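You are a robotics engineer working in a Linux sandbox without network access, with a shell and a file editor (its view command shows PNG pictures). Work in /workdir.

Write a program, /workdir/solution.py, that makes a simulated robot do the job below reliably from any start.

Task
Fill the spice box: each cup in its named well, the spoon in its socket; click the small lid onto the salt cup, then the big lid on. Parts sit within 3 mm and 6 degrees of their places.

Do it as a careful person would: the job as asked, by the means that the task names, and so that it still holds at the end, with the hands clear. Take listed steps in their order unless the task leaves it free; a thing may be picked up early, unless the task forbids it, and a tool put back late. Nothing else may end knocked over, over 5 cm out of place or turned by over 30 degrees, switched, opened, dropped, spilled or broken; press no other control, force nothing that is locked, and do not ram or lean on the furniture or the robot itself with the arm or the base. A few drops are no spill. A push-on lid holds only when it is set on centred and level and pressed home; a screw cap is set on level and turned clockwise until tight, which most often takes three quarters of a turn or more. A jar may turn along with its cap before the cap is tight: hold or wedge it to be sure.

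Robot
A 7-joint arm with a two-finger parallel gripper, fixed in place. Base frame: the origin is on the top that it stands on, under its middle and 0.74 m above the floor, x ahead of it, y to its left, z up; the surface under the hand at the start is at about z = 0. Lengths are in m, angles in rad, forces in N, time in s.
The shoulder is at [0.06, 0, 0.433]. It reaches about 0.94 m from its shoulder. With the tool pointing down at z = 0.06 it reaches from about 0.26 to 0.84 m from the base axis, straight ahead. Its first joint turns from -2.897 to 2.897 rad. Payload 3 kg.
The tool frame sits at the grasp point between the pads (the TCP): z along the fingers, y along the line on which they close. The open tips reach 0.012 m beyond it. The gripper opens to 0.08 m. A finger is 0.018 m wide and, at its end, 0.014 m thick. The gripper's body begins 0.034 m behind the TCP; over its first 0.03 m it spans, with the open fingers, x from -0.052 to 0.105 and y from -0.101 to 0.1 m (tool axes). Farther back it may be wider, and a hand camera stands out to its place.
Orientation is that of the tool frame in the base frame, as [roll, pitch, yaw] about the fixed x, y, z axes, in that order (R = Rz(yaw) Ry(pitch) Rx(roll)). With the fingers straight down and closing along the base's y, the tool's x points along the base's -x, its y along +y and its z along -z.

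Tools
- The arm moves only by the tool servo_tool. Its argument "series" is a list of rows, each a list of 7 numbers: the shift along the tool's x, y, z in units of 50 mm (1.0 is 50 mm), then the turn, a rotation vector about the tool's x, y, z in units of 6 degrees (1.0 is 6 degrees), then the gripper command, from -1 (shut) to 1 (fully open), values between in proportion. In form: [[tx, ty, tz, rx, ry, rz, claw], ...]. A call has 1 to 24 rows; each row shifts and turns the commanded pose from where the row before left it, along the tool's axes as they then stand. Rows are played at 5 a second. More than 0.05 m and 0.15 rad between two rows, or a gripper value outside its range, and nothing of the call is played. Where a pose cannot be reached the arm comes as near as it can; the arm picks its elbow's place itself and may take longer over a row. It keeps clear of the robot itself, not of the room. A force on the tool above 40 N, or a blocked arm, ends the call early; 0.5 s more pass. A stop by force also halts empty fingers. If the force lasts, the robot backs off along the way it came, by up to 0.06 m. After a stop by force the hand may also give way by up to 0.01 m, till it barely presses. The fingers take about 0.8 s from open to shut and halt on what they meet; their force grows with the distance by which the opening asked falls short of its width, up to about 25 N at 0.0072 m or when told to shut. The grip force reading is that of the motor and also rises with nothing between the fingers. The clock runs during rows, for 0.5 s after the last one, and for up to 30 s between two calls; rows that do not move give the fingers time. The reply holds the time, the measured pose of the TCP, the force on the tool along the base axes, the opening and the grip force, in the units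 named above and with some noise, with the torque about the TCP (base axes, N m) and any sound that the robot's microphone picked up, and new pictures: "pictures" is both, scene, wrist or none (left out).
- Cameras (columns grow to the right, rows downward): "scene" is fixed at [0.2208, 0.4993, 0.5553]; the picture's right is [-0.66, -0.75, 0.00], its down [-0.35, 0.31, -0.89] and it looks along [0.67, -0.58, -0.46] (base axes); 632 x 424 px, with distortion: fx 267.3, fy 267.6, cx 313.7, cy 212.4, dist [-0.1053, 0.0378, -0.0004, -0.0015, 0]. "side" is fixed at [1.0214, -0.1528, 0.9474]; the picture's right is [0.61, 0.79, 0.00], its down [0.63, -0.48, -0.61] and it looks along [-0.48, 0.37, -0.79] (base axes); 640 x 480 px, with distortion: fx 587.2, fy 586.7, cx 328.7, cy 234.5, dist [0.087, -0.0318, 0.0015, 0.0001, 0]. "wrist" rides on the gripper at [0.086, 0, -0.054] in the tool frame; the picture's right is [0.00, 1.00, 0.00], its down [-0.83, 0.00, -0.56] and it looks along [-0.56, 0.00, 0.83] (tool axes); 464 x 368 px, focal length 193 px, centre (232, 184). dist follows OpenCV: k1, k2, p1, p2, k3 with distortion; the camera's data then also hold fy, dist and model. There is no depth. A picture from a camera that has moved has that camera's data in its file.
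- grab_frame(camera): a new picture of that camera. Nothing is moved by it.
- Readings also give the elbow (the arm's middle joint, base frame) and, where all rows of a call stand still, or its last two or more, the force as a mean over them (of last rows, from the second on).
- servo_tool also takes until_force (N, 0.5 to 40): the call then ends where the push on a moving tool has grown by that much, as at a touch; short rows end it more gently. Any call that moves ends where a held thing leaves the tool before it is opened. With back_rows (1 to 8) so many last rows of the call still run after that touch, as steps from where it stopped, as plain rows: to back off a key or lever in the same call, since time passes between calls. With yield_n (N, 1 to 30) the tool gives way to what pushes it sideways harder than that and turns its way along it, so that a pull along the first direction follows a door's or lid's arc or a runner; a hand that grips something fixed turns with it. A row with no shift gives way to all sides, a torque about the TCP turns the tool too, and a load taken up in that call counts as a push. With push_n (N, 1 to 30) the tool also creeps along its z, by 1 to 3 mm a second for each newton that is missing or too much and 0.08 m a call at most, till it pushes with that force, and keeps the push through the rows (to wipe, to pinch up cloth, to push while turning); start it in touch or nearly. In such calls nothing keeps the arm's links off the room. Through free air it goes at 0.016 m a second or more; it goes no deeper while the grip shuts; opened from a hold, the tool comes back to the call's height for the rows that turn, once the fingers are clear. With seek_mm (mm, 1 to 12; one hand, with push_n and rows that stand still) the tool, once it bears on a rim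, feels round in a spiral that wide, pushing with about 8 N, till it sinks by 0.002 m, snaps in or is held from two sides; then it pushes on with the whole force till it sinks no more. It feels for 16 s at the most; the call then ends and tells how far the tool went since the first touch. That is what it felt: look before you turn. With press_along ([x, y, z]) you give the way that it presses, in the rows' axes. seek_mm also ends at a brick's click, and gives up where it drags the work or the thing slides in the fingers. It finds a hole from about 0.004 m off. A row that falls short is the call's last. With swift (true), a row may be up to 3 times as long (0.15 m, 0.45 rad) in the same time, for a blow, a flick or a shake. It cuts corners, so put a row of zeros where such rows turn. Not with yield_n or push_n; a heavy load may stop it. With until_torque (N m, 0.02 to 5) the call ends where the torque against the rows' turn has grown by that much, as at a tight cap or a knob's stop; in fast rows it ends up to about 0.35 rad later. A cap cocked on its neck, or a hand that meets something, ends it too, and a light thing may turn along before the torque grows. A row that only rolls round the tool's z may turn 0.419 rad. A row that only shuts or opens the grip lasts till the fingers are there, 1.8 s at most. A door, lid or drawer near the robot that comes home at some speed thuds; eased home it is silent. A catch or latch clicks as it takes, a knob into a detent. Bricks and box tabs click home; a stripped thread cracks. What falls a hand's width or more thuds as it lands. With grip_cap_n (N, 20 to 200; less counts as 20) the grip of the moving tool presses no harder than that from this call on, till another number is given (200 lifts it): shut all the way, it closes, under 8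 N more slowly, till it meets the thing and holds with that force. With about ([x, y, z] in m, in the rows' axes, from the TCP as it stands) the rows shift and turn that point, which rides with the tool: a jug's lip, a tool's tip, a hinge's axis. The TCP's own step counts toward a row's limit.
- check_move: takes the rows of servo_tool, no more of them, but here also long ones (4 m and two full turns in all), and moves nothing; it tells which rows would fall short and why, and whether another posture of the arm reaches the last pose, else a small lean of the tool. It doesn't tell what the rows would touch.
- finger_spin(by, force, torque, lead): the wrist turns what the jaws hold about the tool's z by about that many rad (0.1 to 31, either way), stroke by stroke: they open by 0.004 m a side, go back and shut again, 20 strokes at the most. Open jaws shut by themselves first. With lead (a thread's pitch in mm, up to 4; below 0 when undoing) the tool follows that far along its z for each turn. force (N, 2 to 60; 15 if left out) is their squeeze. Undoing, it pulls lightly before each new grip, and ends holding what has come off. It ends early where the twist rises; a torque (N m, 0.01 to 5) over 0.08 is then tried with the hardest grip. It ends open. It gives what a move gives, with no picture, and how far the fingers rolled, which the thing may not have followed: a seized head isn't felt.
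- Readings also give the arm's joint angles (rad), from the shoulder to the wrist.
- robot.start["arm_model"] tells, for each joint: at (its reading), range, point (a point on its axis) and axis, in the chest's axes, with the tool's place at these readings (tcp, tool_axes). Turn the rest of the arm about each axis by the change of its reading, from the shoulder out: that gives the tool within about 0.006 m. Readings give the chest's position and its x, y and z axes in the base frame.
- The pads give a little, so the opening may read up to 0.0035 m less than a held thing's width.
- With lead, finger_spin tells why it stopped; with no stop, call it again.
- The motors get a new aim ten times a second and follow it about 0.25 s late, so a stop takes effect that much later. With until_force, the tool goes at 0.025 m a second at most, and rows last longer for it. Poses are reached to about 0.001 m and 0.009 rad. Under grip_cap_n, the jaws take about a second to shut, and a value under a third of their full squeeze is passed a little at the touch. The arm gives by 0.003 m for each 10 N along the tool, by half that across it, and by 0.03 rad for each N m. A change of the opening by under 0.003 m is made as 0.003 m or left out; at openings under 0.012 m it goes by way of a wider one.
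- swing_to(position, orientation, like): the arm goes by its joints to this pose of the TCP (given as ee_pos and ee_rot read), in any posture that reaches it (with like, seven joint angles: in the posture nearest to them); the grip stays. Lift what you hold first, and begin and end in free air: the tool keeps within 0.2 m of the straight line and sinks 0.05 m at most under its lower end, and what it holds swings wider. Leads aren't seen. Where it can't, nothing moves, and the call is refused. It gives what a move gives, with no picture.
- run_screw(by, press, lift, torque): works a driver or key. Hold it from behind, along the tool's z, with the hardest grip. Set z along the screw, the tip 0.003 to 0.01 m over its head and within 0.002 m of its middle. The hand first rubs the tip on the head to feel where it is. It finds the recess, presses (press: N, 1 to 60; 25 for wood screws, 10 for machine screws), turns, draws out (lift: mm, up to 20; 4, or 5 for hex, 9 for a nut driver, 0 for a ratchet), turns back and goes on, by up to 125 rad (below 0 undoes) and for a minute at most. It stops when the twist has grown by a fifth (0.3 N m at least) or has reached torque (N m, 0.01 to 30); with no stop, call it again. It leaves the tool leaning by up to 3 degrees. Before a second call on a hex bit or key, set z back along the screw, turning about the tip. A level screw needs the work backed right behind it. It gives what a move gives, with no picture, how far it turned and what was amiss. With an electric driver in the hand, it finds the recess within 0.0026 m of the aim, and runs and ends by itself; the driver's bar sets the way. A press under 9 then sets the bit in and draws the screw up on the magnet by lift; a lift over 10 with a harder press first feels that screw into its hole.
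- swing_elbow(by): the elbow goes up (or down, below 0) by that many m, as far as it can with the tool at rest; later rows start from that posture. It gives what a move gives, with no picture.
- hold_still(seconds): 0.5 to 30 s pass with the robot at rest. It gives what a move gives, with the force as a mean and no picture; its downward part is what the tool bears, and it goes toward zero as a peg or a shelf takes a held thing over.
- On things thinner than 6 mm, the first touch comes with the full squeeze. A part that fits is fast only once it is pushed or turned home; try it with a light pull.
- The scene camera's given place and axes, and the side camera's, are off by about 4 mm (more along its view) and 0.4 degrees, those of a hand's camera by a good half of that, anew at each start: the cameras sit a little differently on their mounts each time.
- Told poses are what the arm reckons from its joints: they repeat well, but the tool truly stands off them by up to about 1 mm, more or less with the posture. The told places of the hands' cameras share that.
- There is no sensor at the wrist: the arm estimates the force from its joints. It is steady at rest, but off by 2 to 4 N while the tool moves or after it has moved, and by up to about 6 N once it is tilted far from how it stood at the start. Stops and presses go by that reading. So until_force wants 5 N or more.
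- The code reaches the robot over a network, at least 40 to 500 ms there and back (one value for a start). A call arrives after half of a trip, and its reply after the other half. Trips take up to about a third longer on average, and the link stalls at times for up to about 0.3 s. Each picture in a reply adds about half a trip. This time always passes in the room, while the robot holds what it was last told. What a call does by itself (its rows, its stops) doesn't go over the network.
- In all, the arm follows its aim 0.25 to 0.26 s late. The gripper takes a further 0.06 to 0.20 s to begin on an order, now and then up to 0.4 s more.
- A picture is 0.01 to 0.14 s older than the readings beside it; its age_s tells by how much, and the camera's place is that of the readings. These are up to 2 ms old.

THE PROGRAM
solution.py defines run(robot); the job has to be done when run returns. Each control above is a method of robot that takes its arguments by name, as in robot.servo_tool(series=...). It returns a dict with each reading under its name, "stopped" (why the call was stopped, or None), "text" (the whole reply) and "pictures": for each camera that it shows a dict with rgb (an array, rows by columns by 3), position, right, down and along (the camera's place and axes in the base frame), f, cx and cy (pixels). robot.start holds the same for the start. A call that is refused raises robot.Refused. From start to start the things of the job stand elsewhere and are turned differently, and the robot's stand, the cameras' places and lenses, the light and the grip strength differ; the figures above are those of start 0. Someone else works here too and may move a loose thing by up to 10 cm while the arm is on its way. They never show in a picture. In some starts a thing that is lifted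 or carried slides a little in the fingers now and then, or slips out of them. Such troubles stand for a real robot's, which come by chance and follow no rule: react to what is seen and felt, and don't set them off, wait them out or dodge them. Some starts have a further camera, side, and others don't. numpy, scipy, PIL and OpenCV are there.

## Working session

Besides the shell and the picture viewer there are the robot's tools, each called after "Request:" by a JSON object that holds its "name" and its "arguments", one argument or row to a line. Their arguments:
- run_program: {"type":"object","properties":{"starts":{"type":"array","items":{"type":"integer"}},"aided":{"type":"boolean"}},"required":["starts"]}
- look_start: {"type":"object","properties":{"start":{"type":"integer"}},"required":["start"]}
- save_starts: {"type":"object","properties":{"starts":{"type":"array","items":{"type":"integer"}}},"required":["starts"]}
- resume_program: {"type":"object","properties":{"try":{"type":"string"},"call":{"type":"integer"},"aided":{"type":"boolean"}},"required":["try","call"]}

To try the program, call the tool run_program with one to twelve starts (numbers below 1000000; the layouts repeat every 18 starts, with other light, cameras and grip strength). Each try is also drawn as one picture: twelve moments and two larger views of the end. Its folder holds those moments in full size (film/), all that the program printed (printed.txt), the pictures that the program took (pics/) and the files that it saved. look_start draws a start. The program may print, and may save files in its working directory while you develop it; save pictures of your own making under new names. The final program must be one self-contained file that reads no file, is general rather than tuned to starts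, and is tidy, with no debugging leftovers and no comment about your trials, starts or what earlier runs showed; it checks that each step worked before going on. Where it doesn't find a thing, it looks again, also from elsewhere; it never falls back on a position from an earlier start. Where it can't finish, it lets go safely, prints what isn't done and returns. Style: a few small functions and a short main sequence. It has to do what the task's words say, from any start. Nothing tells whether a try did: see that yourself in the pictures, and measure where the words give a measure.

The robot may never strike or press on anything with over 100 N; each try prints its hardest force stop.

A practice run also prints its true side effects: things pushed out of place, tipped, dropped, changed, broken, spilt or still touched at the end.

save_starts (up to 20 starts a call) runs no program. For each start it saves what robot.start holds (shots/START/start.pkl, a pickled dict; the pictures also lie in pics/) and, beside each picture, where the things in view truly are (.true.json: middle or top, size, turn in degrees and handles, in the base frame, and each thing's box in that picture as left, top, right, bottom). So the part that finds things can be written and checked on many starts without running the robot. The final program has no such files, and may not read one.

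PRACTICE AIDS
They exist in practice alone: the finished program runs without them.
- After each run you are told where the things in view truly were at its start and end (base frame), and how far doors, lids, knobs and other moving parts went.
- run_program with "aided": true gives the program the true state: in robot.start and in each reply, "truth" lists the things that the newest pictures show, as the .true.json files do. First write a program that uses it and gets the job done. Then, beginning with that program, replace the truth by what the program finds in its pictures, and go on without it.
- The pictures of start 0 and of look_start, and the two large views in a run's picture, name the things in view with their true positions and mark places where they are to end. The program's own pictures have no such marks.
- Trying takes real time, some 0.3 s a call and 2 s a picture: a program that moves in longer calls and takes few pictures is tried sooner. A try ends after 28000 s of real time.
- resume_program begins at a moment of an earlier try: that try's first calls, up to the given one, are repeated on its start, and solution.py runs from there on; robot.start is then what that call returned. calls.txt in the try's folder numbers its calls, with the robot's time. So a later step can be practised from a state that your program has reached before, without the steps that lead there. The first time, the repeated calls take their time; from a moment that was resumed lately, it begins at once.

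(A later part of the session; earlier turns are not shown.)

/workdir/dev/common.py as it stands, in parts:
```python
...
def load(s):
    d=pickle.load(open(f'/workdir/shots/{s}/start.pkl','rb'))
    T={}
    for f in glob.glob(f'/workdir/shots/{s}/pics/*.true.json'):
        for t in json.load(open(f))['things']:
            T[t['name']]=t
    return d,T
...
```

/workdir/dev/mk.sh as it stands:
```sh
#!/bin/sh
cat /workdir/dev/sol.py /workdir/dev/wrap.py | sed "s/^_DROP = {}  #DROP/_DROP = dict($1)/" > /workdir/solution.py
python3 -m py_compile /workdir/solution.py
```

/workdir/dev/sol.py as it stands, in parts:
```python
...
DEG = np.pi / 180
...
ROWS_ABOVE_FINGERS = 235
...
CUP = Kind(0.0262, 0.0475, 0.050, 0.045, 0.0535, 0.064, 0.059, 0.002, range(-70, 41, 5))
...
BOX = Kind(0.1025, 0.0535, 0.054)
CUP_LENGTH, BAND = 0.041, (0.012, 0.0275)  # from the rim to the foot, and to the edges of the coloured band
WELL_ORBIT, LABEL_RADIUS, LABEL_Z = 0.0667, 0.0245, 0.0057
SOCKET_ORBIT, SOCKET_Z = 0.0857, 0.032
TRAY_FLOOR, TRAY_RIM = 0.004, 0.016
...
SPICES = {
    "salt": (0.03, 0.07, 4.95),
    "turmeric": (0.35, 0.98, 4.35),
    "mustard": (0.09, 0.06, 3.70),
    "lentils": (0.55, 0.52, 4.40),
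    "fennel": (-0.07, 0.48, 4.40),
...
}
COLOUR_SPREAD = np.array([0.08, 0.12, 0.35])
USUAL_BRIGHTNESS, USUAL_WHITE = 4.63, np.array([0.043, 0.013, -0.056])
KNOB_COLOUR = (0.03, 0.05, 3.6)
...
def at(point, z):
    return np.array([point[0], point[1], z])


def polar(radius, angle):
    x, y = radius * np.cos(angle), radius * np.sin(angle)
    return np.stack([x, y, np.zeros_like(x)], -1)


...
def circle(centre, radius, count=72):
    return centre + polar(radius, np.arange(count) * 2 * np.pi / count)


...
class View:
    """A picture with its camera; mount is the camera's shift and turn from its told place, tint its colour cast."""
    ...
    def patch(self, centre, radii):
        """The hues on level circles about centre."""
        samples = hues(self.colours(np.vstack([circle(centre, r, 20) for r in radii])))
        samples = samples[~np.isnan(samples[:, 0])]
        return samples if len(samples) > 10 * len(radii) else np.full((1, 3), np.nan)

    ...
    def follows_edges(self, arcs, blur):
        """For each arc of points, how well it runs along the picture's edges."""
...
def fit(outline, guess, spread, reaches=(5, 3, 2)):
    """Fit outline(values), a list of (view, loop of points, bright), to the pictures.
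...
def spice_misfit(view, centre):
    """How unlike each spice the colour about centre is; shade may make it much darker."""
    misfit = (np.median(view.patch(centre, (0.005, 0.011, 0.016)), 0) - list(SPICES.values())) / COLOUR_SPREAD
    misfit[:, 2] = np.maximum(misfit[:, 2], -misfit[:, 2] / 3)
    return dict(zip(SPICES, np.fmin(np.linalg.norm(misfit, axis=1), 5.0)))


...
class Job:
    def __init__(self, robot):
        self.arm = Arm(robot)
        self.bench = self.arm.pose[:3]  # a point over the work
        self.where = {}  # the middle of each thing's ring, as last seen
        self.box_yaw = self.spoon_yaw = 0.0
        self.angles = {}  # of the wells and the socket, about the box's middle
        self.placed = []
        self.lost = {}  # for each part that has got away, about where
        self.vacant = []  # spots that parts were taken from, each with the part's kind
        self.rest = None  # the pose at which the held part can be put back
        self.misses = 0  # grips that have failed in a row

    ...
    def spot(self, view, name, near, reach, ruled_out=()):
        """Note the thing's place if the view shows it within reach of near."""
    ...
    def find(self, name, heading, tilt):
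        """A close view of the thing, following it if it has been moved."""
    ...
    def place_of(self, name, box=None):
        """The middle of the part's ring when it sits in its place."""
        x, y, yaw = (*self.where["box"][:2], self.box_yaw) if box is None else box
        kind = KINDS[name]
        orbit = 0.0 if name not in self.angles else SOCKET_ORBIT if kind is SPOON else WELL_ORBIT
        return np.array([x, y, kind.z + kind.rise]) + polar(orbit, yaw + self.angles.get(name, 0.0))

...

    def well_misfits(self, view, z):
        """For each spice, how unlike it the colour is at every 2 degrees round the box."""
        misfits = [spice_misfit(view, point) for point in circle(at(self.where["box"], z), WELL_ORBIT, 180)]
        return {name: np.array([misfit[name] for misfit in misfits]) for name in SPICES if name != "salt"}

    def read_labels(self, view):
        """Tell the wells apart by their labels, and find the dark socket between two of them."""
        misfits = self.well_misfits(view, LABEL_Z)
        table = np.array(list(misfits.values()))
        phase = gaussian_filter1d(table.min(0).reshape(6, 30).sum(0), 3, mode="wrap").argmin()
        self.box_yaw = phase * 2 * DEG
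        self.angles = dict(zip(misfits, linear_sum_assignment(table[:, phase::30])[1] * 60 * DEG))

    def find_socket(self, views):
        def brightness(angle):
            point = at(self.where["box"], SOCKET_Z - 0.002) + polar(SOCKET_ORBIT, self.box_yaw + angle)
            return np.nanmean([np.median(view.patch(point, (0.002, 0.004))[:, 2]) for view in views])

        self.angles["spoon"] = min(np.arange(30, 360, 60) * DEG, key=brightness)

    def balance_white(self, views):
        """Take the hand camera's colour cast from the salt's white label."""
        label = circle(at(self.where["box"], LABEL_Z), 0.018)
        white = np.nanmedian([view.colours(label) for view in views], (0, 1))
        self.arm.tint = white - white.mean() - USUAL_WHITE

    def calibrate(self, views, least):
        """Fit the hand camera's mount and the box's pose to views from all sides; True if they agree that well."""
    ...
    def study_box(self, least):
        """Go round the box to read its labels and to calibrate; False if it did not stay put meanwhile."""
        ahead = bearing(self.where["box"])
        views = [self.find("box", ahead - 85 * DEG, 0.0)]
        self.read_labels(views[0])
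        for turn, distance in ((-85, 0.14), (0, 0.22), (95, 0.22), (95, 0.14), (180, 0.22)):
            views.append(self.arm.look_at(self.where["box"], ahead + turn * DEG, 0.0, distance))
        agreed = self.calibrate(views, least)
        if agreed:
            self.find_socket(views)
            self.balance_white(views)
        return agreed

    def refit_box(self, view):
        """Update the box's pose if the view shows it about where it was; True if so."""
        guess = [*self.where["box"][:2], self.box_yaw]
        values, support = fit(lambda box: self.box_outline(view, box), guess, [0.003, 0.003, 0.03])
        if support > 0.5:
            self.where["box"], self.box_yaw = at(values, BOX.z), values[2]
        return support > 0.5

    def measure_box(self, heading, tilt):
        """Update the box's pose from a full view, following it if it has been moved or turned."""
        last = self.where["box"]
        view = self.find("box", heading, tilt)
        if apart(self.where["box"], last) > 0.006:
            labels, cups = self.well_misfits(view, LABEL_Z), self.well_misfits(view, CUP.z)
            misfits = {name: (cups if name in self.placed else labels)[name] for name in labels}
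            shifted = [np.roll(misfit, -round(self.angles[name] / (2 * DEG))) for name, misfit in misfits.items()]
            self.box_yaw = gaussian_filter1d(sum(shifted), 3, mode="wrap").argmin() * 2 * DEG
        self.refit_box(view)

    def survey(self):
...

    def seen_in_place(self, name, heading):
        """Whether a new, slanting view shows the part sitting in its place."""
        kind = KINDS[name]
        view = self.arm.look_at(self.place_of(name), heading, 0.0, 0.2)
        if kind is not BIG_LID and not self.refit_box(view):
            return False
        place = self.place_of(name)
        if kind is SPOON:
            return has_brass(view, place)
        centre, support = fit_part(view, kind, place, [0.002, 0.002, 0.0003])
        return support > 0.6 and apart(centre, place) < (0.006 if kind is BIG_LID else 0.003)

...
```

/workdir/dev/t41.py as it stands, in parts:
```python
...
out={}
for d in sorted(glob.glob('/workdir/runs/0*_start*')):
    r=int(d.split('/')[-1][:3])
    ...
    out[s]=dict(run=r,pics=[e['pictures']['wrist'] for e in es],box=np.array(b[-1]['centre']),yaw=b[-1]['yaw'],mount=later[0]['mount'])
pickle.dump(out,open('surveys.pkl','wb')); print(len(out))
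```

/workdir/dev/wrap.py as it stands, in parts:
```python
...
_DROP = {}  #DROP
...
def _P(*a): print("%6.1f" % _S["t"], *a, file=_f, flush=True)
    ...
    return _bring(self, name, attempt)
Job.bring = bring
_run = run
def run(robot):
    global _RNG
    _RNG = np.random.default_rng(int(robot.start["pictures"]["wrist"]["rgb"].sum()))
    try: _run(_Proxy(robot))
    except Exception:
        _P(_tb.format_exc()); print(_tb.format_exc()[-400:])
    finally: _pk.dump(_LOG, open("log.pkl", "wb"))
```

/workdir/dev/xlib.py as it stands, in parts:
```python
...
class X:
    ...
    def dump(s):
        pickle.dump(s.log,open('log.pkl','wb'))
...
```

```bash
cd /workdir/dev; python - <<'EOF'
s=open('sol.py').read()
def rep(a,b):
    global s
    assert s.count(a)==1,(s.count(a),a)
    s=s.replace(a,b)
rep('''COLOUR_SPREAD = np.array([0.08, 0.12, 0.35])
''','''OUTER_SPICES = [name for name in SPICES if name != "salt"]
COLOUR_SPREAD = np.array([0.08, 0.12, 0.35])
''')
rep('''for name in SPICES if name != "salt"}

    def read_labels(self, view):
        """Tell the wells apart by their labels, and find the dark socket between two of them."""
        misfits = self.well_misfits(view, LABEL_Z)
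        table = np.array(list(misfits.values()))
        phase = gaussian_filter1d(table.min(0).reshape(6, 30).sum(0), 3, mode="wrap").argmin()
        self.box_yaw = phase * 2 * DEG
        self.angles = dict(zip(misfits, linear_sum_assignment(table[:, phase::30])[1] * 60 * DEG))

    def find_socket(self, views):
''','''for name in OUTER_SPICES}

    def find_wells(self, view):
        """Take the box's turn from its six coloured labels, whichever is which."""
        misfits = np.min(list(self.well_misfits(view, LABEL_Z).values()), 0)
        self.box_yaw = gaussian_filter1d(misfits.reshape(6, 30).sum(0), 3, mode="wrap").argmin() * 2 * DEG
        self.angles = dict(zip(OUTER_SPICES, np.arange(6) * 60 * DEG))

    def read_labels(self, views):
        """Match the spices to the colours round the labels' lettering; a cast or haze leaves the best match as it is."""
        wells = at(self.where["box"], LABEL_Z) + polar(WELL_ORBIT, self.box_yaw + np.arange(6) * 60 * DEG)
        seen = [np.nanmedian(np.vstack([view.patch(well, (0.016, 0.019)) for view in views]), 0) for well in wells]
        misfits = [(((np.array(seen) - SPICES[name]) / COLOUR_SPREAD) ** 2).sum(1) for name in OUTER_SPICES]
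        self.angles = dict(zip(OUTER_SPICES, linear_sum_assignment(misfits)[1] * 60 * DEG))

    def find_socket(self, views):
        """The socket is the dark spot between two of the wells."""

''')
rep('''        self.read_labels(views[0])
''','''        self.find_wells(views[0])
''')
rep('''        if agreed:
            self.find_socket(views)
''','''        if agreed:
            self.read_labels(views)
            self.find_socket(views)
''')
open('sol.py','w').write(s)
EOF
awk 'length>120{print NR": "length": "$0}' sol.py; cat t35.py; cat > t43.py <<'EOF'
# survey decisions offline: phase error, labels, socket margin
from common import *
import sol
from scipy.ndimage import gaussian_filter1d
S=pickle.load(open('surveys.pkl','rb'))
class R:
    start=dict(ee_pos=[.4,0,.3],ee_rot=[np.pi,0,np.pi])
out=[]
for s,d in S.items():
    j=sol.Job(R); V=[sol.View(p,rows=sol.ROWS_ABOVE_FINGERS) for p in d['pics']]
    j.where['box']=sol.at(d['box'],sol.BOX.z); ok=j.spot(V[0],'box',j.where['box'],0.02)
    j.find_wells(V[0]); ph=(np.degrees(j.box_yaw)-d['yaw']+30)%60-30
    ag=j.calibrate(V,0.8); j.read_labels(V); j.find_socket(V)
    good=all(abs((np.degrees(j.box_yaw+j.angles[n])-d['yaw']-a+180)%360-180)<2 for n,a in zip(sol.OUTER_SPICES+['spoon'],(0,60,120,180,240,300,90)))
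    b=[np.nanmean([np.median(v.patch(sol.at(j.where['box'],sol.SOCKET_Z-0.002)+sol.polar(sol.SOCKET_ORBIT,np.radians(d['yaw']+a)),(0.002,0.004))[:,2]) for v in V]) for a in (90,150,210,270,330,30)]
    out.append((s,ok,ph,ag,good,min(b[1:])-b[0]))
o=np.array(out,float)
print('spot ok',o[:,1].mean(),'phase',np.abs(o[:,2]).max(),'agree',o[o[:,3]==0,0],'bad',o[o[:,4]==0,0],'socket margin',np.sort(o[:,5])[:5],np.median(o[:,5]))
EOF
time python t43.py
```

```text
703: 121:         """Match the spices to the colours round the labels' lettering; a cast or haze leaves the best match as it is."""
# margins of every recognition test in logged close views, with white balance
import os,sys
os.environ['OMP_NUM_THREADS']='1'
from common import *
from sol import *
from collections import defaultdict
from multiprocessing import Pool
N={**{n: n + " cup" for n in SPICES}, "spoon": "spice spoon", "box": "spice box", "small lid": "small lid", "big lid": "big lid"}
class Rb:
    def __init__(s,d): s.start=d
def one(f):
    run=f.split('/')[-2]; out=[]
    L=pickle.load(open(f,'rb'))
    S=[e for e in L if e['tag']=='survey ' and 'wrist' in (e.get('pictures') or {})]
    if len(S)<7 or run in('029_start116','033_start244') or 'spice box' not in S[-1]['truth']: return out
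    j=Job(Rb(L[0])); j.where['box']=S[-1]['where']['box']
    j.balance_white([View(e['pictures']['wrist'],S[-1]['mount'],235) for e in S[-7:-1]])
    e=S[-7]; v=View(e['pictures']['wrist'],e['mount'],235); j.spot(v,'box',j.where['box'],0.02); j.read_labels(v); fin=S[-1]
    out.append(('labels',run,0,True,(np.degrees(max(abs((j.box_yaw+j.angles[n]-fin['yaw']-fin['angles'][n]+np.pi)%(2*np.pi)-np.pi) for n in j.angles)),)))
    for e in L:
        p=(e.get('pictures') or {}).get('wrist')
        if not p or 'truth' not in e or e.get('held'): continue
        tag=e['tag'].split('/')[-1]; names=[]
        for k in ('measure_part ','draw_nearer '):
            if tag.startswith(k): names=[tag[len(k):]]
        if tag.startswith('measure_box'): names=['box']
        if e is S[-1]: names=[*SPICES,'small lid','spoon']
        for name in names:
            t=e['truth'].get(N[name]); kind=KINDS[name]
            if not t or (t.get('tilt') or 0)>3: continue
            c=at(t['centre'],kind.z)
            if name in e.get('where',{}) and apart(e['where'][name],c)>0.03: continue
            v=View(p,e['mount'],235,j.arm.tint)
            if np.isnan(v.colours(circle(c,kind.radius))[:,0]).mean()>0.12: continue
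            cand=[(s,cc) for s,cc in v.rings(c,kind.radius,0.02) if apart(cc,c)<(0.012 if kind.radius>0.1 else 0.007)]
            if not cand: out.append((name,run,e['n'],False,None)); continue
            s,cc=cand[0]; ok=any(looks_like(v,name,x,y) for y,x in cand)
            face=kind.radius*np.array([0.55,0.7,0.85]); sm=v.patch(cc,face); red,yel,br=np.median(sm,0)
            if kind is CUP:
                m=spice_misfit(v,cc); m['mustard' if is_pale(v,cc) else 'salt']=9; x=(s,m[name],min(x for k,x in m.items() if k!=name)-m[name])
            elif kind is BOX: x=(s,red,yel,np.percentile(sm[:,0]+sm[:,1],20))
            elif kind is SPOON: x=(s,red,yel,np.percentile(v.patch(at(cc,0.048),(0.001,0.003))[:,1],70))
            else: x=(s,red,yel,br-np.median(v.patch(cc+[0,0,0.2*kind.radius],(0.002,0.004))[:,2]),np.mean(abs(np.diff(sm[:,2]))))
            out.append((name,run,e['n'],ok,x))
    return out
if __name__=='__main__':
    cv2.setNumThreads(1)
    with Pool(2) as p: O=sum(p.map(one,[f for f in sorted(glob.glob('/workdir/runs/*/log.pkl')) if int(f.split('/')[-2][:3])>=int(sys.argv[1])],1),[])
    np.set_printoptions(precision=2)
    for n in ['labels',*KINDS]:
        r=[o[4] for o in O if o[0]==n and o[4] is not None]; m=[o[1:3] for o in O if o[0]==n and not o[3]]
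        print(n,len(r),' '.join(str(x) for x in np.nanpercentile(r,[0,2,50,98,100],axis=0).T),'MISS',len(m),m[:3])
spot ok 1.0 phase 10.0 agree [] bad [] socket margin [1.251  1.2652 1.2962 1.3135 1.333 ] 1.6301210482915236
real	1m50.094s
user	3m37.120s
sys	0m0.250s
```

```bash
cd /workdir/dev; cat > t44.py <<'EOF'
import os
os.environ['OMP_NUM_THREADS']='1'
from common import *
from sol import *
from multiprocessing import Pool
S=pickle.load(open('surveys.pkl','rb'))
class R:
    start=dict(ee_pos=[.4,0,.3],ee_rot=[np.pi,0,np.pi])
def one(s):
    d=S[s]; out=[]
    for k in (0,2,3,5):
        j=Job(R); v=View(d['pics'][k],rows=ROWS_ABOVE_FINGERS)
        j.where['box']=at(d['box'],BOX.z); j.spot(v,'box',j.where['box'],0.02)
        j.find_wells(v); row=[s,k,(np.degrees(j.box_yaw)-d['yaw']+30)%60-30]
        wells=circle(at(j.where['box'],LABEL_Z),WELL_ORBIT,360)
        for blur in (1.0,2.0,3.0):
            sc=v.follows_edges(wells[:,None]+circle(0.0,LABEL_RADIUS,30),blur).reshape(6,60).mean(0)
            b=sc.argmax(); row+=[(b-d['yaw']+30)%60-30, sc[b], np.roll(sc,-b)[12:49].max()]
        out.append(row)
    return out
if __name__=='__main__':
    cv2.setNumThreads(1)
    with Pool(2) as p: o=np.array(sum(p.map(one,list(S)),[]))
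    np.set_printoptions(precision=2)
    print('old',np.sort(abs(o[:,2]))[-12:], o[abs(o[:,2])>7][:,:3])
    for i in (3,6,9): print(np.sort(abs(o[:,i]))[-8:],np.percentile(o[:,i+1],[0,50]),np.percentile(o[:,i+2],[50,100]),np.sort(o[:,i+1]-o[:,i+2])[:3])
EOF
time python t44.py
```

```text
old [13. 13. 13. 13. 13. 14. 14. 14. 15. 16. 16. 19.] [[ 24.   5.  12.]
 [ 12.   3.  -9.]
 [ 12.   5. -11.]
 [ 16.   5.  10.]
 [  6.   3.   8.]
 [  6.   5.  10.]
 [ 17.   2.  -8.]
 [ 17.   5.  10.]
 [  2.   2.  16.]
 [  2.   3.  14.]
 [  2.   5. -10.]
 [  8.   5.  11.]
 [101.   5. -13.]
 [102.   5. -11.]
 [105.   3.  13.]
 [105.   5.  19.]
 [110.   3.   8.]
 [115.   5. -13.]
 [117.   2.  -9.]
 [117.   3.   9.]
 [117.   5.  11.]
 [120.   3.  -9.]
 [120.   5.  -9.]
 [126.   5.  -8.]
 [253.   5.   8.]
 [131.   2.  11.]
 [131.   3. -13.]
 [131.   5. -15.]
 [134.   5. -11.]
 [135.   2.   7.]
 [244.   5.  12.]
 [141.   5.  13.]
 [145.   5.  10.]
 [146.   3.   8.]
 [146.   5.  14.]
 [147.   3.   8.]
 [147.   5.  16.]
 [149.   5.   9.]
 [152.   3.   7.]
 [165.   0.  10.]
 [165.   3.  10.]
 [165.   5. -14.]
 [171.   3.   7.]
 [172.   2.  -8.]
 [172.   3.   8.]
 [172.   5.  12.]
 [173.   5.  -9.]
 [174.   5.  -9.]
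 [178.   3.  10.]
 [178.   5.  12.]
 [185.   5.  11.]
 [186.   3.  10.]
 [188.   3.   7.]
 [188.   5.  11.]]
[3. 3. 3. 3. 3. 3. 3. 4.] [0.47 0.75] [0.22 0.38] [0.17 0.18 0.18]
[1. 2. 2. 2. 2. 2. 2. 2.] [0.45 0.68] [0.22 0.32] [0.2  0.23 0.24]
[1. 1. 1. 1. 1. 1. 1. 1.] [0.43 0.6 ] [0.21 0.26] [0.22 0.24 0.25]
real	0m13.224s
user	0m22.639s
sys	0m2.290s
```

```bash
cd /workdir/dev; cat > t45.py <<'EOF'
# cache whole-box views with cups in place
from common import *
import sol
out=[]; moves=[]
for d in sorted(glob.glob('/workdir/runs/0*_start*')):
    r=int(d.split('/')[-1][:3])
    if r<28 or not os.path.exists(d+'/log.pkl') or d.endswith('038_start189'): continue
    L=pickle.load(open(d+'/log.pkl','rb'))
    S=[e for e in L if e['tag']=='survey ' and 'wrist' in (e.get('pictures') or {})]
    if len(S)<7 or 'spice box' not in S[-1]['truth']: continue
    class R: start=L[0]
    j=sol.Job(R); j.where['box']=S[-1]['where']['box']
    j.balance_white([sol.View(e['pictures']['wrist'],S[-1]['mount'],235) for e in S[-7:-1]])
    last=None
    for e in L:
        t=e.get('truth',{}).get('spice box')
        if not t: continue
        if last and np.linalg.norm(np.subtract(t['centre'],last['centre']))>0.012: moves.append((d[-12:],np.subtract(t['centre'],last['centre'])[:2].round(3),t['yaw']-last['yaw']))
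        last=t
        tag=e['tag'].split('/')[-1]
        if 'wrist' in e['pictures'] and (tag.startswith('measure_box') or tag.startswith('seen_in_place')) and 'big' not in tag:
            placed=list(e['placed'])
            if tag.startswith('seen_in_place'):
                if (e['n']+r)%3: continue
                placed.append(tag[len('seen_in_place '):])
            out.append(dict(id=(d[-12:],e['n'],tag),pic=e['pictures']['wrist'],mount=e['mount'],tint=j.arm.tint,box=np.array(t['centre']),yaw=t['yaw'],placed=placed,held=e.get('held')))
pickle.dump(out,open('boxviews.pkl','wb')); print(len(out)); print(moves)
EOF
python t45.py; cat > t46.py <<'EOF'
import os
os.environ['OMP_NUM_THREADS']='1'
from common import *
from sol import *
from multiprocessing import Pool
S=pickle.load(open('boxviews.pkl','rb'))
class R:
    start=dict(ee_pos=[.4,0,.3],ee_rot=[np.pi,0,np.pi])
def err(a,b,m=360): return (a-b+m/2)%m-m/2
def one(i):
    d=S[i]; j=Job(R); v=View(d['pic'],d['mount'],ROWS_ABOVE_FINGERS,d['tint'])
    j.where['box']=at(d['box'],BOX.z); j.placed=d['placed']; j.angles=dict(zip(OUTER_SPICES,np.arange(6)*60*DEG))
    if not j.spot(v,'box',j.where['box'],0.02): return None
    labels,cups=j.well_misfits(v,LABEL_Z),j.well_misfits(v,CUP.z)
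    c=gaussian_filter1d(sum(np.roll((cups if n in j.placed else labels)[n],-round(j.angles[n]/(2*DEG))) for n in labels),3,mode='wrap')
    far=abs(err(np.arange(180)*2,d['yaw']))>25
    row=[i,len(j.placed),err(c.argmin()*2,d['yaw']),c[far].min()-c[~far].min()]
    # new
    turns=np.arange(360)*DEG; ed=0
    for n in OUTER_SPICES:
        z,r=(CUP.z+CUP.rise,CUP.radius) if n in j.placed else (LABEL_Z,LABEL_RADIUS)
        ed=ed+v.follows_edges(polar(WELL_ORBIT,turns+j.angles[n])[:,None]+circle(at(j.where['box'],z),r,30),3.0)
    ph=ed.reshape(6,60).max(0).argmax()
    cost=[]
    for yaw in ph+np.arange(6)*60:
        m=0
        for n in OUTER_SPICES:
            z=CUP.z if n in j.placed else LABEL_Z
            m+=spice_misfit(v,at(j.where['box'],z)+polar(WELL_ORBIT,yaw*DEG+j.angles[n]))[n]
        cost.append(m)
    cost=np.array(cost); good=abs(err(ph+np.arange(6)*60,d['yaw']))<30
    row+=[err(ph,d['yaw'],60),cost[~good].min()-cost[good].min()]
    return row
if __name__=='__main__':
    cv2.setNumThreads(1)
    with Pool(2) as p: O=p.map(one,range(len(S)))
    print('not spotted',[S[i]['id'] for i,x in enumerate(O) if x is None][:40])
    o=np.array([x for x in O if x]); np.set_printoptions(precision=1)
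    print(len(o),'old err',np.sort(abs(o[:,2]))[-12:],'margin',np.sort(o[:,3])[:8],np.median(o[:,3]))
    print('new err',np.sort(abs(o[:,4]))[-12:],'margin',np.sort(o[:,5])[:8],np.median(o[:,5]))
    print(o[abs(o[:,4])>4])
EOF
time python t46.py
```

```text
409
[]
not spotted []
409 old err [7. 7. 7. 7. 7. 7. 7. 7. 7. 8. 8. 8.] margin [ 7.6  7.9  9.9 10.2 10.2 10.6 10.7 10.7] 16.649695583353655
new err [1. 1. 1. 1. 1. 1. 1. 2. 2. 2. 2. 2.] margin [10.4 10.7 11.  11.  11.1 11.3 11.7 11.7] 21.74688234667164
[]
real	0m22.494s
user	0m39.863s
sys	0m3.698s
```

```bash
cd /workdir/dev; python - <<'EOF'
s=open('sol.py').read()
def rep(a,b):
    global s
    assert s.count(a)==1,(s.count(a),a)
    s=s.replace(a,b)
i=s.index('    def well_misfits('); k=s.index('    def read_labels(')
s=s[:i]+'''    def find_turn(self, view):
        """Take the box's turn from the edges of its labels and cups; their colours choose among the six that fit."""
        turns, wells, edges = np.arange(360) * DEG, {}, 0.0
        for name in OUTER_SPICES:
            wells[name], radius = self.place_of(name, (*self.where["box"][:2], turns)), CUP.radius
            if name not in self.placed:
                wells[name][:, 2], radius = LABEL_Z, LABEL_RADIUS
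            edges += view.follows_edges(wells[name][:, None] + circle(0.0, radius, 30), 3.0)

        def misfit(index):
            return sum(spice_misfit(view, centres[index])[name] for name, centres in wells.items())

        self.box_yaw = turns[min(range(edges.argmax() % 60, 360, 60), key=misfit)]

'''+s[k:]
rep('''        """Match the spices to the colours round the labels' lettering; a cast or haze leaves the best match as it is."""
        wells = at(self.where["box"], LABEL_Z) + polar(WELL_ORBIT, self.box_yaw + np.arange(6) * 60 * DEG)
''','''        """Match the spices to the colours round the labels' lettering; a colour cast does not change the match."""
        wells = at(self.where["box"], LABEL_Z) + polar(WELL_ORBIT, self.box_yaw + WELL_ANGLES)
''')
rep('''        self.angles = dict(zip(OUTER_SPICES, linear_sum_assignment(misfits)[1] * 60 * DEG))
''','''        self.angles = dict(zip(OUTER_SPICES, WELL_ANGLES[linear_sum_assignment(misfits)[1]]))
''')
rep('''min(np.arange(30, 360, 60) * DEG, key=brightness)''','''min(WELL_ANGLES + 30 * DEG, key=brightness)''')
rep('''WELL_ORBIT, LABEL_RADIUS, LABEL_Z = 0.0667, 0.0245, 0.0057
''','''WELL_ORBIT, WELL_ANGLES = 0.0667, np.arange(0, 360, 60) * DEG
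LABEL_RADIUS, LABEL_Z = 0.0245, 0.0057
''')
rep('''        self.angles = {}  # of the wells and the socket, about the box's middle
''','''        self.angles = dict(zip(OUTER_SPICES, WELL_ANGLES))  # about the box's middle; put in order by read_labels
''')
rep("self.find_wells(views[0])","self.find_turn(views[0])")
i=s.index('        last = self.where["box"]\n        view = self.find("box"'); k=s.index('        self.refit_box(view)\n',i)
s=s[:i]+'''        view = self.find("box", heading, tilt)
        self.find_turn(view)
'''+s[k:]
open('sol.py','w').write(s)
t=open('t35.py').read()
t=t.replace("j.read_labels(v); fin=S[-1]","j.find_turn(v); fin=S[-1]").replace("max(abs((j.box_yaw+j.angles[n]-fin['yaw']-fin['angles'][n]+np.pi)%(2*np.pi)-np.pi) for n in j.angles)","abs((j.box_yaw-fin['yaw']+np.pi/6)%(np.pi/3)-np.pi/6)")
open('t35.py','w').write(t)
t=open('t43.py').read().replace('find_wells','find_turn'); open('t43.py','w').write(t)
EOF
awk 'length>120{print NR": "length": "$0}' sol.py; grep -n "gaussian_filter1d" sol.py | cut -c1-100; sed -n '/def find_turn/,/def survey/p' sol.py; OMP_NUM_THREADS=1 python t43.py & python t35.py 33; wait
```

```text
16:from scipy.ndimage import gaussian_filter1d, maximum_filter
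282:            response = -25 * gaussian_filter1d(profile.mean(-1), 5, order=2, truncate=3.2)
285:            response = 4 * gaussian_filter1d(blue / blue.mean(1, keepdims=True), 4, order=1)
    def find_turn(self, view):
        """Take the box's turn from the edges of its labels and cups; their colours choose among the six that fit."""
        turns, wells, edges = np.arange(360) * DEG, {}, 0.0
        for name in OUTER_SPICES:
            wells[name], radius = self.place_of(name, (*self.where["box"][:2], turns)), CUP.radius
            if name not in self.placed:
                wells[name][:, 2], radius = LABEL_Z, LABEL_RADIUS
            edges += view.follows_edges(wells[name][:, None] + circle(0.0, radius, 30), 3.0)

        def misfit(index):
            return sum(spice_misfit(view, centres[index])[name] for name, centres in wells.items())

        self.box_yaw = turns[min(range(edges.argmax() % 60, 360, 60), key=misfit)]

    def read_labels(self, views):
        """Match the spices to the colours round the labels' lettering; a colour cast does not change the match."""
        wells = at(self.where["box"], LABEL_Z) + polar(WELL_ORBIT, self.box_yaw + WELL_ANGLES)
        seen = [np.nanmedian(np.vstack([view.patch(well, (0.016, 0.019)) for view in views]), 0) for well in wells]
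        misfits = [(((np.array(seen) - SPICES[name]) / COLOUR_SPREAD) ** 2).sum(1) for name in OUTER_SPICES]
        self.angles = dict(zip(OUTER_SPICES, WELL_ANGLES[linear_sum_assignment(misfits)[1]]))

    def find_socket(self, views):
        """The socket is the dark spot between two of the wells."""

        def brightness(angle):
            point = at(self.where["box"], SOCKET_Z - 0.002) + polar(SOCKET_ORBIT, self.box_yaw + angle)
            return np.nanmean([np.median(view.patch(point, (0.002, 0.004))[:, 2]) for view in views])

        self.angles["spoon"] = min(WELL_ANGLES + 30 * DEG, key=brightness)

    def balance_white(self, views):
        """Take the hand camera's colour cast from the salt's white label."""
        label = circle(at(self.where["box"], LABEL_Z), 0.018)
        white = np.nanmedian([view.colours(label) for view in views], (0, 1))
        self.arm.tint = white - white.mean() - USUAL_WHITE

    def calibrate(self, views, least):
        """Fit the hand camera's mount and the box's pose to views from all sides; True if they agree that well."""

        def outline(values, rims=True):
            for view in views:
                view.mount = values[4:]
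            loops = [loop for view in views for loop in self.box_outline(view, values[:3], values[3])]
            return [loop for loop in loops if rims or not loop[2]]

        values = [*self.where["box"][:2], self.box_yaw, LABEL_RADIUS, *self.arm.mount]
        spread = [0.01, 0.01, 0.1, 0.0003, 0.004, 0.004, 0.008, 0.005, 0.005, 0.005]
        values, _ = fit(lambda values: outline(values, rims=False), values, spread, (14, 8, 4))
        values, support = fit(outline, values, spread, (4, 3, 2))
        if support > least:
            self.where["box"], self.box_yaw, self.arm.mount = at(values, BOX.z), values[2], values[4:]
        return support > least

    def study_box(self, least):
        """Go round the box to read its labels and to calibrate; False if it did not stay put meanwhile."""
        ahead = bearing(self.where["box"])
        views = [self.find("box", ahead - 85 * DEG, 0.0)]
        self.find_turn(views[0])
        for turn, distance in ((-85, 0.14), (0, 0.22), (95, 0.22), (95, 0.14), (180, 0.22)):
            views.append(self.arm.look_at(self.where["box"], ahead + turn * DEG, 0.0, distance))
        agreed = self.calibrate(views, least)
        if agreed:
            self.read_labels(views)
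            self.find_socket(views)
            self.balance_white(views)
        return agreed

    def refit_box(self, view):
        """Update the box's pose if the view shows it about where it was; True if so."""
        guess = [*self.where["box"][:2], self.box_yaw]
        values, support = fit(lambda box: self.box_outline(view, box), guess, [0.003, 0.003, 0.03])
        if support > 0.5:
            self.where["box"], self.box_yaw = at(values, BOX.z), values[2]
        return support > 0.5

    def measure_box(self, heading, tilt):
        """Update the box's pose from a full view, following it if it has been moved or turned."""
        view = self.find("box", heading, tilt)
        self.find_turn(view)
        self.refit_box(view)

    def survey(self):
labels 71 [0.   0.01 0.38 0.98 0.99] MISS 0 []
salt 149 [0.66 0.69 0.84 0.87 0.87] [0.06 0.07 0.22 0.73 0.81] [1.96 2.31 3.61 3.96 3.96] MISS 0 []
turmeric 146 [0.83 0.84 0.92 0.94 0.94] [0.14 0.18 0.53 0.97 1.01] [2.79 2.95 3.77 4.37 4.44] MISS 0 []
mustard 146 [0.8  0.83 0.91 0.93 0.93] [0.04 0.07 0.29 0.73 0.79] [1.58 1.67 2.39 2.72 2.74] MISS 0 []
lentils 158 [0.85 0.86 0.91 0.94 0.95] [0.03 0.06 0.28 0.52 0.76] [3.51 3.6  4.07 4.42 4.47] MISS 0 []
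fennel 116 [0.74 0.78 0.89 0.92 0.92] [0.03 0.06 0.23 0.71 0.73] [2.4  2.97 3.48 3.65 3.71] MISS 0 []
chilli 143 [0.81 0.84 0.9  0.93 0.94] [0.12 0.16 0.45 1.09 1.24] [3.76 3.91 4.44 4.58 4.59] MISS 0 []
cumin 149 [0.82 0.84 0.91 0.93 0.94] [0.01 0.04 0.28 0.74 0.76] [2.27 2.43 2.76 3.3  3.31] MISS 0 []
spoon 241 [0.36 0.38 0.59 0.81 0.82] [0.23 0.24 0.3  0.36 0.41] [0.18 0.19 0.29 0.38 0.56] [0.52 0.64 0.87 1.03 1.04] MISS 16 [('033_start125', 18), ('033_start218', 17), ('034_start132', 17)]
small lid 144 [0.87 0.88 0.91 0.95 0.95] [-0.02  0.02  0.04  0.05  0.07] [0.02 0.05 0.09 0.11 0.12] [0.82 0.86 0.97 1.16 1.25] [0.01 0.01 0.03 0.08 0.09] MISS 0 []
big lid 183 [0.65 0.66 0.81 0.85 0.86] [0.03 0.03 0.05 0.07 0.1 ] [0.07 0.08 0.12 0.15 0.19] [0.9  0.94 1.08 1.22 1.24] [0.02 0.02 0.03 0.15 0.16] MISS 0 []
box 93 [0.51 0.52 0.59 0.68 0.7 ] [0.06 0.07 0.1  0.14 0.19] [0.1  0.12 0.15 0.2  0.24] [0.11 0.12 0.16 0.21 0.31] MISS 0 []
spot ok 1.0 phase 1.0 agree [] bad [] socket margin [1.2517 1.2646 1.3    1.3135 1.3319] 1.6301210482915236
```

```bash
cd /workdir/dev; cp sol.py sol_v10.py; python - <<'EOF'
s=open('wrap.py').read()
if 'FAKED' not in s:
    s=s.replace('''Job.bring = bring
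''','''Job.bring = bring
_seat = Job.seat
def seat(self, name, *a):
    if name != "big lid" and _RNG.random() < _DROP.get("box", 0):
        d, t = polar(_RNG.uniform(0.01, 0.09), _RNG.uniform(0, 7)), _RNG.uniform(-1, 1) * _RNG.choice([0.2, 3])
        self.where["box"] = self.where["box"] + d; self.box_yaw += t; _P("  FAKED box", d, np.degrees(t))
    return _seat(self, name, *a)
Job.seat = seat
''')
    open('wrap.py','w').write(s)
EOF
./mk.sh "noside=1, box=0.25"; cat > order.sh <<'EOF'
#!/bin/bash
for r in "$@"; do grep -h SURVEY /workdir/runs/${r}_*/dbg.txt; done | python -c "
import sys,ast
for l in sys.stdin:
    d=ast.literal_eval(l[l.index('{'):]); t=d['turmeric']
    print(tuple(round(((d[k]-t)%360)/30) for k in ('mustard','lentils','fennel','chilli','cumin','spoon')))
" | sort | uniq -c
EOF
chmod +x order.sh
```

```text
(no output)
```

Request:
{"name": "run_program", "arguments": {
  "starts": [189,190,191,192,193,194],
  "aided": true
}}

```text
start 189: the program ran to its end; ended at 750 s after 290 calls; force stops 0; side effects: none; picture: runs/039_start189/film.png
truly, at the start (base frame, m): spice box middle [0.541, 0.244, 0.027], turned 51.0 degrees; salt cup middle [0.312, -0.117, 0.026], turned 39.0 degrees; turmeric cup middle [0.385, 0.064, 0.026], turned 39.0 degrees; mustard cup middle [0.245, -0.17, 0.026], turned 39.0 degrees; lentils cup middle [0.318, 0.011, 0.026], turned 39.0 degrees; fennel cup middle [0.185, -0.095, 0.026], turned 39.0 degrees; chilli cup middle [0.252, -0.042, 0.026], turned 39.0 degrees; cumin cup middle [0.378, -0.064, 0.026], turned 39.0 degrees; spice spoon middle [0.454, 0.058, 0.032], turned 39.0 degrees; small lid middle [0.446, -0.013, 0.015], turned 39.0 degrees; big lid middle [0.728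, 0.422, 0.024], turned 45.0 degrees
truly, at the end (base frame, m): spice box middle [0.541, 0.244, 0.027], turned 51.0 degrees; salt cup middle [0.54, 0.244, 0.028], turned 86.0 degrees; turmeric cup middle [0.583, 0.296, 0.028], turned 62.0 degrees; mustard cup middle [0.516, 0.307, 0.028], turned 124.0 degrees; lentils cup middle [0.474, 0.255, 0.028], turned 69.0 degrees; fennel cup middle [0.498, 0.191, 0.028], turned 73.0 degrees; chilli cup middle [0.564, 0.182, 0.028], turned 146.0 degrees; cumin cup middle [0.606, 0.233, 0.028], turned 73.0 degrees; spice spoon middle [0.474, 0.298, 0.034], turned 52.0 degrees; small lid middle [0.54, 0.244, 0.053], turned 69.0 degrees; big lid middle [0.541, 0.244, 0.068], turned -125.0 degrees; blue tray middle [0.325, -0.045, 0.014], turned 39.0 degrees

start 190: the program ran to its end; ended at 394 s after 188 calls; force stops 0; side effects: none; picture: runs/039_start190/film.png
truly, at the start (base frame, m): spice box middle [0.557, 0.141, 0.027], turned 46.0 degrees; salt cup middle [0.334, -0.179, 0.026], turned 45.0 degrees; turmeric cup middle [0.387, 0.009, 0.026], turned 45.0 degrees; mustard cup middle [0.274, -0.239, 0.026], turned 45.0 degrees; lentils cup middle [0.327, -0.051, 0.026], turned 45.0 degrees; fennel cup middle [0.207, -0.171, 0.026], turned 45.0 degrees; chilli cup middle [0.267, -0.111, 0.026], turned 45.0 degrees; cumin cup middle [0.395, -0.119, 0.026], turned 45.0 degrees; spice spoon middle [0.456, 0.011, 0.032], turned 45.0 degrees; small lid middle [0.456, -0.06, 0.015], turned 45.0 degrees; big lid middle [0.795, 0.31, 0.024], turned 26.0 degrees
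truly, at the end (base frame, m): spice box middle [0.557, 0.142, 0.027], turned 47.0 degrees; salt cup middle [0.556, 0.141, 0.028], turned 95.0 degrees; turmeric cup middle [0.602, 0.19, 0.028], turned 64.0 degrees; mustard cup middle [0.537, 0.206, 0.028], turned 115.0 degrees; lentils cup middle [0.491, 0.158, 0.028], turned 75.0 degrees; fennel cup middle [0.51, 0.092, 0.028], turned 94.0 degrees; chilli cup middle [0.575, 0.077, 0.028], turned 120.0 degrees; cumin cup middle [0.621, 0.126, 0.028], turned 70.0 degrees; spice spoon middle [0.494, 0.2, 0.034], turned 46.0 degrees; small lid middle [0.556, 0.141, 0.053], turned 70.0 degrees; big lid middle [0.557, 0.142, 0.068], turned 31.0 degrees; blue tray middle [0.34, -0.106, 0.014], turned 45.0 degrees

start 191: the program ran to its end; ended at 395 s after 209 calls; force stops 0; side effects: none; picture: runs/039_start191/film.png
truly, at the start (base frame, m): spice box middle [0.523, 0.313, 0.027], turned 49.0 degrees; salt cup middle [0.334, -0.037, 0.026], turned 45.0 degrees; turmeric cup middle [0.387, 0.151, 0.026], turned 45.0 degrees; mustard cup middle [0.274, -0.098, 0.026], turned 45.0 degrees; lentils cup middle [0.327, 0.091, 0.026], turned 45.0 degrees; fennel cup middle [0.206, -0.03, 0.026], turned 45.0 degrees; chilli cup middle [0.267, 0.03, 0.026], turned 45.0 degrees; cumin cup middle [0.395, 0.023, 0.026], turned 45.0 degrees; spice spoon middle [0.456, 0.152, 0.032], turned 45.0 degrees; small lid middle [0.456, 0.081, 0.015], turned 45.0 degrees; big lid middle [0.734, 0.476, 0.024], turned 46.0 degrees; blue tray middle [0.339, 0.035, 0.014], turned 45.0 degrees
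truly, at the end (base frame, m): spice box middle [0.522, 0.312, 0.027], turned 49.0 degrees; salt cup middle [0.521, 0.312, 0.028], turned 84.0 degrees; turmeric cup middle [0.567, 0.362, 0.028], turned 52.0 degrees; mustard cup middle [0.5, 0.375, 0.028], turned 50.0 degrees; lentils cup middle [0.456, 0.325, 0.028], turned 14.0 degrees; fennel cup middle [0.477, 0.263, 0.028], turned -70.0 degrees; chilli cup middle [0.543, 0.248, 0.028], turned 129.0 degrees; cumin cup middle [0.587, 0.299, 0.028], turned 69.0 degrees; spice spoon middle [0.458, 0.369, 0.034], turned 48.0 degrees; small lid middle [0.521, 0.312, 0.053], turned 70.0 degrees; big lid middle [0.522, 0.312, 0.068], turned -114.0 degrees; blue tray middle [0.34, 0.035, 0.014], turned 45.0 degrees

start 192: the program ran to its end; ended at 387 s after 183 calls; force stops 0; side effects: none; picture: runs/039_start192/film.png
truly, at the start (base frame, m): spice box middle [0.316, 0.278, 0.027], turned -159.0 degrees; salt cup middle [0.724, 0.356, 0.026], turned 174.0 degrees; turmeric cup middle [0.545, 0.277, 0.026], turned 174.0 degrees; mustard cup middle [0.808, 0.347, 0.026], turned 174.0 degrees; lentils cup middle [0.629, 0.269, 0.026], turned 174.0 degrees; fennel cup middle [0.799, 0.252, 0.026], turned 174.0 degrees; chilli cup middle [0.714, 0.26, 0.026], turned 174.0 degrees; cumin cup middle [0.639, 0.364, 0.026], turned 174.0 degrees; spice spoon middle [0.5, 0.33, 0.032], turned 174.0 degrees; small lid middle [0.555, 0.375, 0.015], turned 174.0 degrees; big lid middle [0.023, 0.31, 0.024], turned 173.0 degrees; blue tray middle [0.664, 0.313, 0.014], turned 174.0 degrees
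truly, at the end (base frame, m): spice box middle [0.316, 0.278, 0.027], turned -159.0 degrees; salt cup middle [0.317, 0.278, 0.028], turned -166.0 degrees; turmeric cup middle [0.253, 0.253, 0.028], turned -160.0 degrees; mustard cup middle [0.305, 0.211, 0.028], turned 54.0 degrees; lentils cup middle [0.368, 0.235, 0.028], turned -176.0 degrees; fennel cup middle [0.379, 0.302, 0.028], turned -161.0 degrees; chilli cup middle [0.326, 0.343, 0.028], turned 140.0 degrees; cumin cup middle [0.264, 0.319, 0.028], turned -161.0 degrees; spice spoon middle [0.348, 0.197, 0.034], turned -158.0 degrees; small lid middle [0.317, 0.278, 0.053], turned -176.0 degrees; big lid middle [0.316, 0.278, 0.068], turned -6.0 degrees; blue tray middle [0.664, 0.313, 0.014], turned 174.0 degrees

start 193: the program ran to its end; ended at 426 s after 221 calls; force stops 0; side effects: none; picture: runs/039_start193/film.png
truly, at the start (base frame, m): spice box middle [0.334, 0.306, 0.027], turned -176.0 degrees; salt cup middle [0.72, 0.372, 0.026], turned -175.0 degrees; turmeric cup middle [0.559, 0.262, 0.026], turned -175.0 degrees; mustard cup middle [0.804, 0.38, 0.026], turned -175.0 degrees; lentils cup middle [0.644, 0.269, 0.026], turned -175.0 degrees; fennel cup middle [0.813, 0.285, 0.026], turned -175.0 degrees; chilli cup middle [0.728, 0.277, 0.026], turned -175.0 degrees; cumin cup middle [0.635, 0.365, 0.026], turned -175.0 degrees; spice spoon middle [0.505, 0.305, 0.032], turned -175.0 degrees; small lid middle [0.55, 0.359, 0.015], turned -175.0 degrees; big lid middle [0.06, 0.293, 0.024], turned 173.0 degrees
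truly, at the end (base frame, m): spice box middle [0.333, 0.305, 0.027], turned -176.0 degrees; salt cup middle [0.333, 0.305, 0.028], turned -155.0 degrees; turmeric cup middle [0.266, 0.3, 0.028], turned -145.0 degrees; mustard cup middle [0.303, 0.244, 0.028], turned 49.0 degrees; lentils cup middle [0.37, 0.249, 0.028], turned -160.0 degrees; fennel cup middle [0.4, 0.309, 0.028], turned -174.0 degrees; chilli cup middle [0.363, 0.365, 0.028], turned -144.0 degrees; cumin cup middle [0.296, 0.36, 0.028], turned -150.0 degrees; spice spoon middle [0.339, 0.219, 0.034], turned -176.0 degrees; small lid middle [0.333, 0.305, 0.053], turned -165.0 degrees; big lid middle [0.333, 0.305, 0.068], turned -17.0 degrees; blue tray middle [0.669, 0.32, 0.014], turned -175.0 degrees

start 194: the program ran to its end; ended at 381 s after 192 calls; force stops 1, the hardest at 40 N; side effects: none; picture: runs/039_start194/film.png
truly, at the start (base frame, m): spice box middle [0.558, -0.258, 0.027], turned -3.0 degrees; salt cup middle [0.183, -0.306, 0.026], turned -3.0 degrees; turmeric cup middle [0.358, -0.22, 0.026], turned -3.0 degrees; mustard cup middle [0.098, -0.301, 0.026], turned -3.0 degrees; lentils cup middle [0.273, -0.215, 0.026], turned -3.0 degrees; fennel cup middle [0.103, -0.206, 0.026], turned -3.0 degrees; chilli cup middle [0.188, -0.21, 0.026], turned -3.0 degrees; cumin cup middle [0.267, -0.311, 0.026], turned -3.0 degrees; spice spoon middle [0.405, -0.271, 0.032], turned -3.0 degrees; small lid middle [0.352, -0.318, 0.015], turned -3.0 degrees; big lid middle [0.852, -0.262, 0.024], turned 6.0 degrees; blue tray middle [0.24, -0.261, 0.014], turned -3.0 degrees
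truly, at the end (base frame, m): spice box middle [0.558, -0.258, 0.027], turned -3.0 degrees; salt cup middle [0.557, -0.258, 0.028], turned 37.0 degrees; turmeric cup middle [0.625, -0.262, 0.028], turned 7.0 degrees; mustard cup middle [0.594, -0.202, 0.028], turned 57.0 degrees; lentils cup middle [0.527, -0.198, 0.028], turned 17.0 degrees; fennel cup middle [0.491, -0.255, 0.028], turned 47.0 degrees; chilli cup middle [0.521, -0.315, 0.028], turned 52.0 degrees; cumin cup middle [0.589, -0.317, 0.028], turned 22.0 degrees; spice spoon middle [0.562, -0.173, 0.034], turned -3.0 degrees; small lid middle [0.557, -0.258, 0.053], turned 17.0 degrees; big lid middle [0.558, -0.258, 0.068], turned 16.0 degrees; blue tray middle [0.24, -0.261, 0.014], turned -3.0 degrees
```

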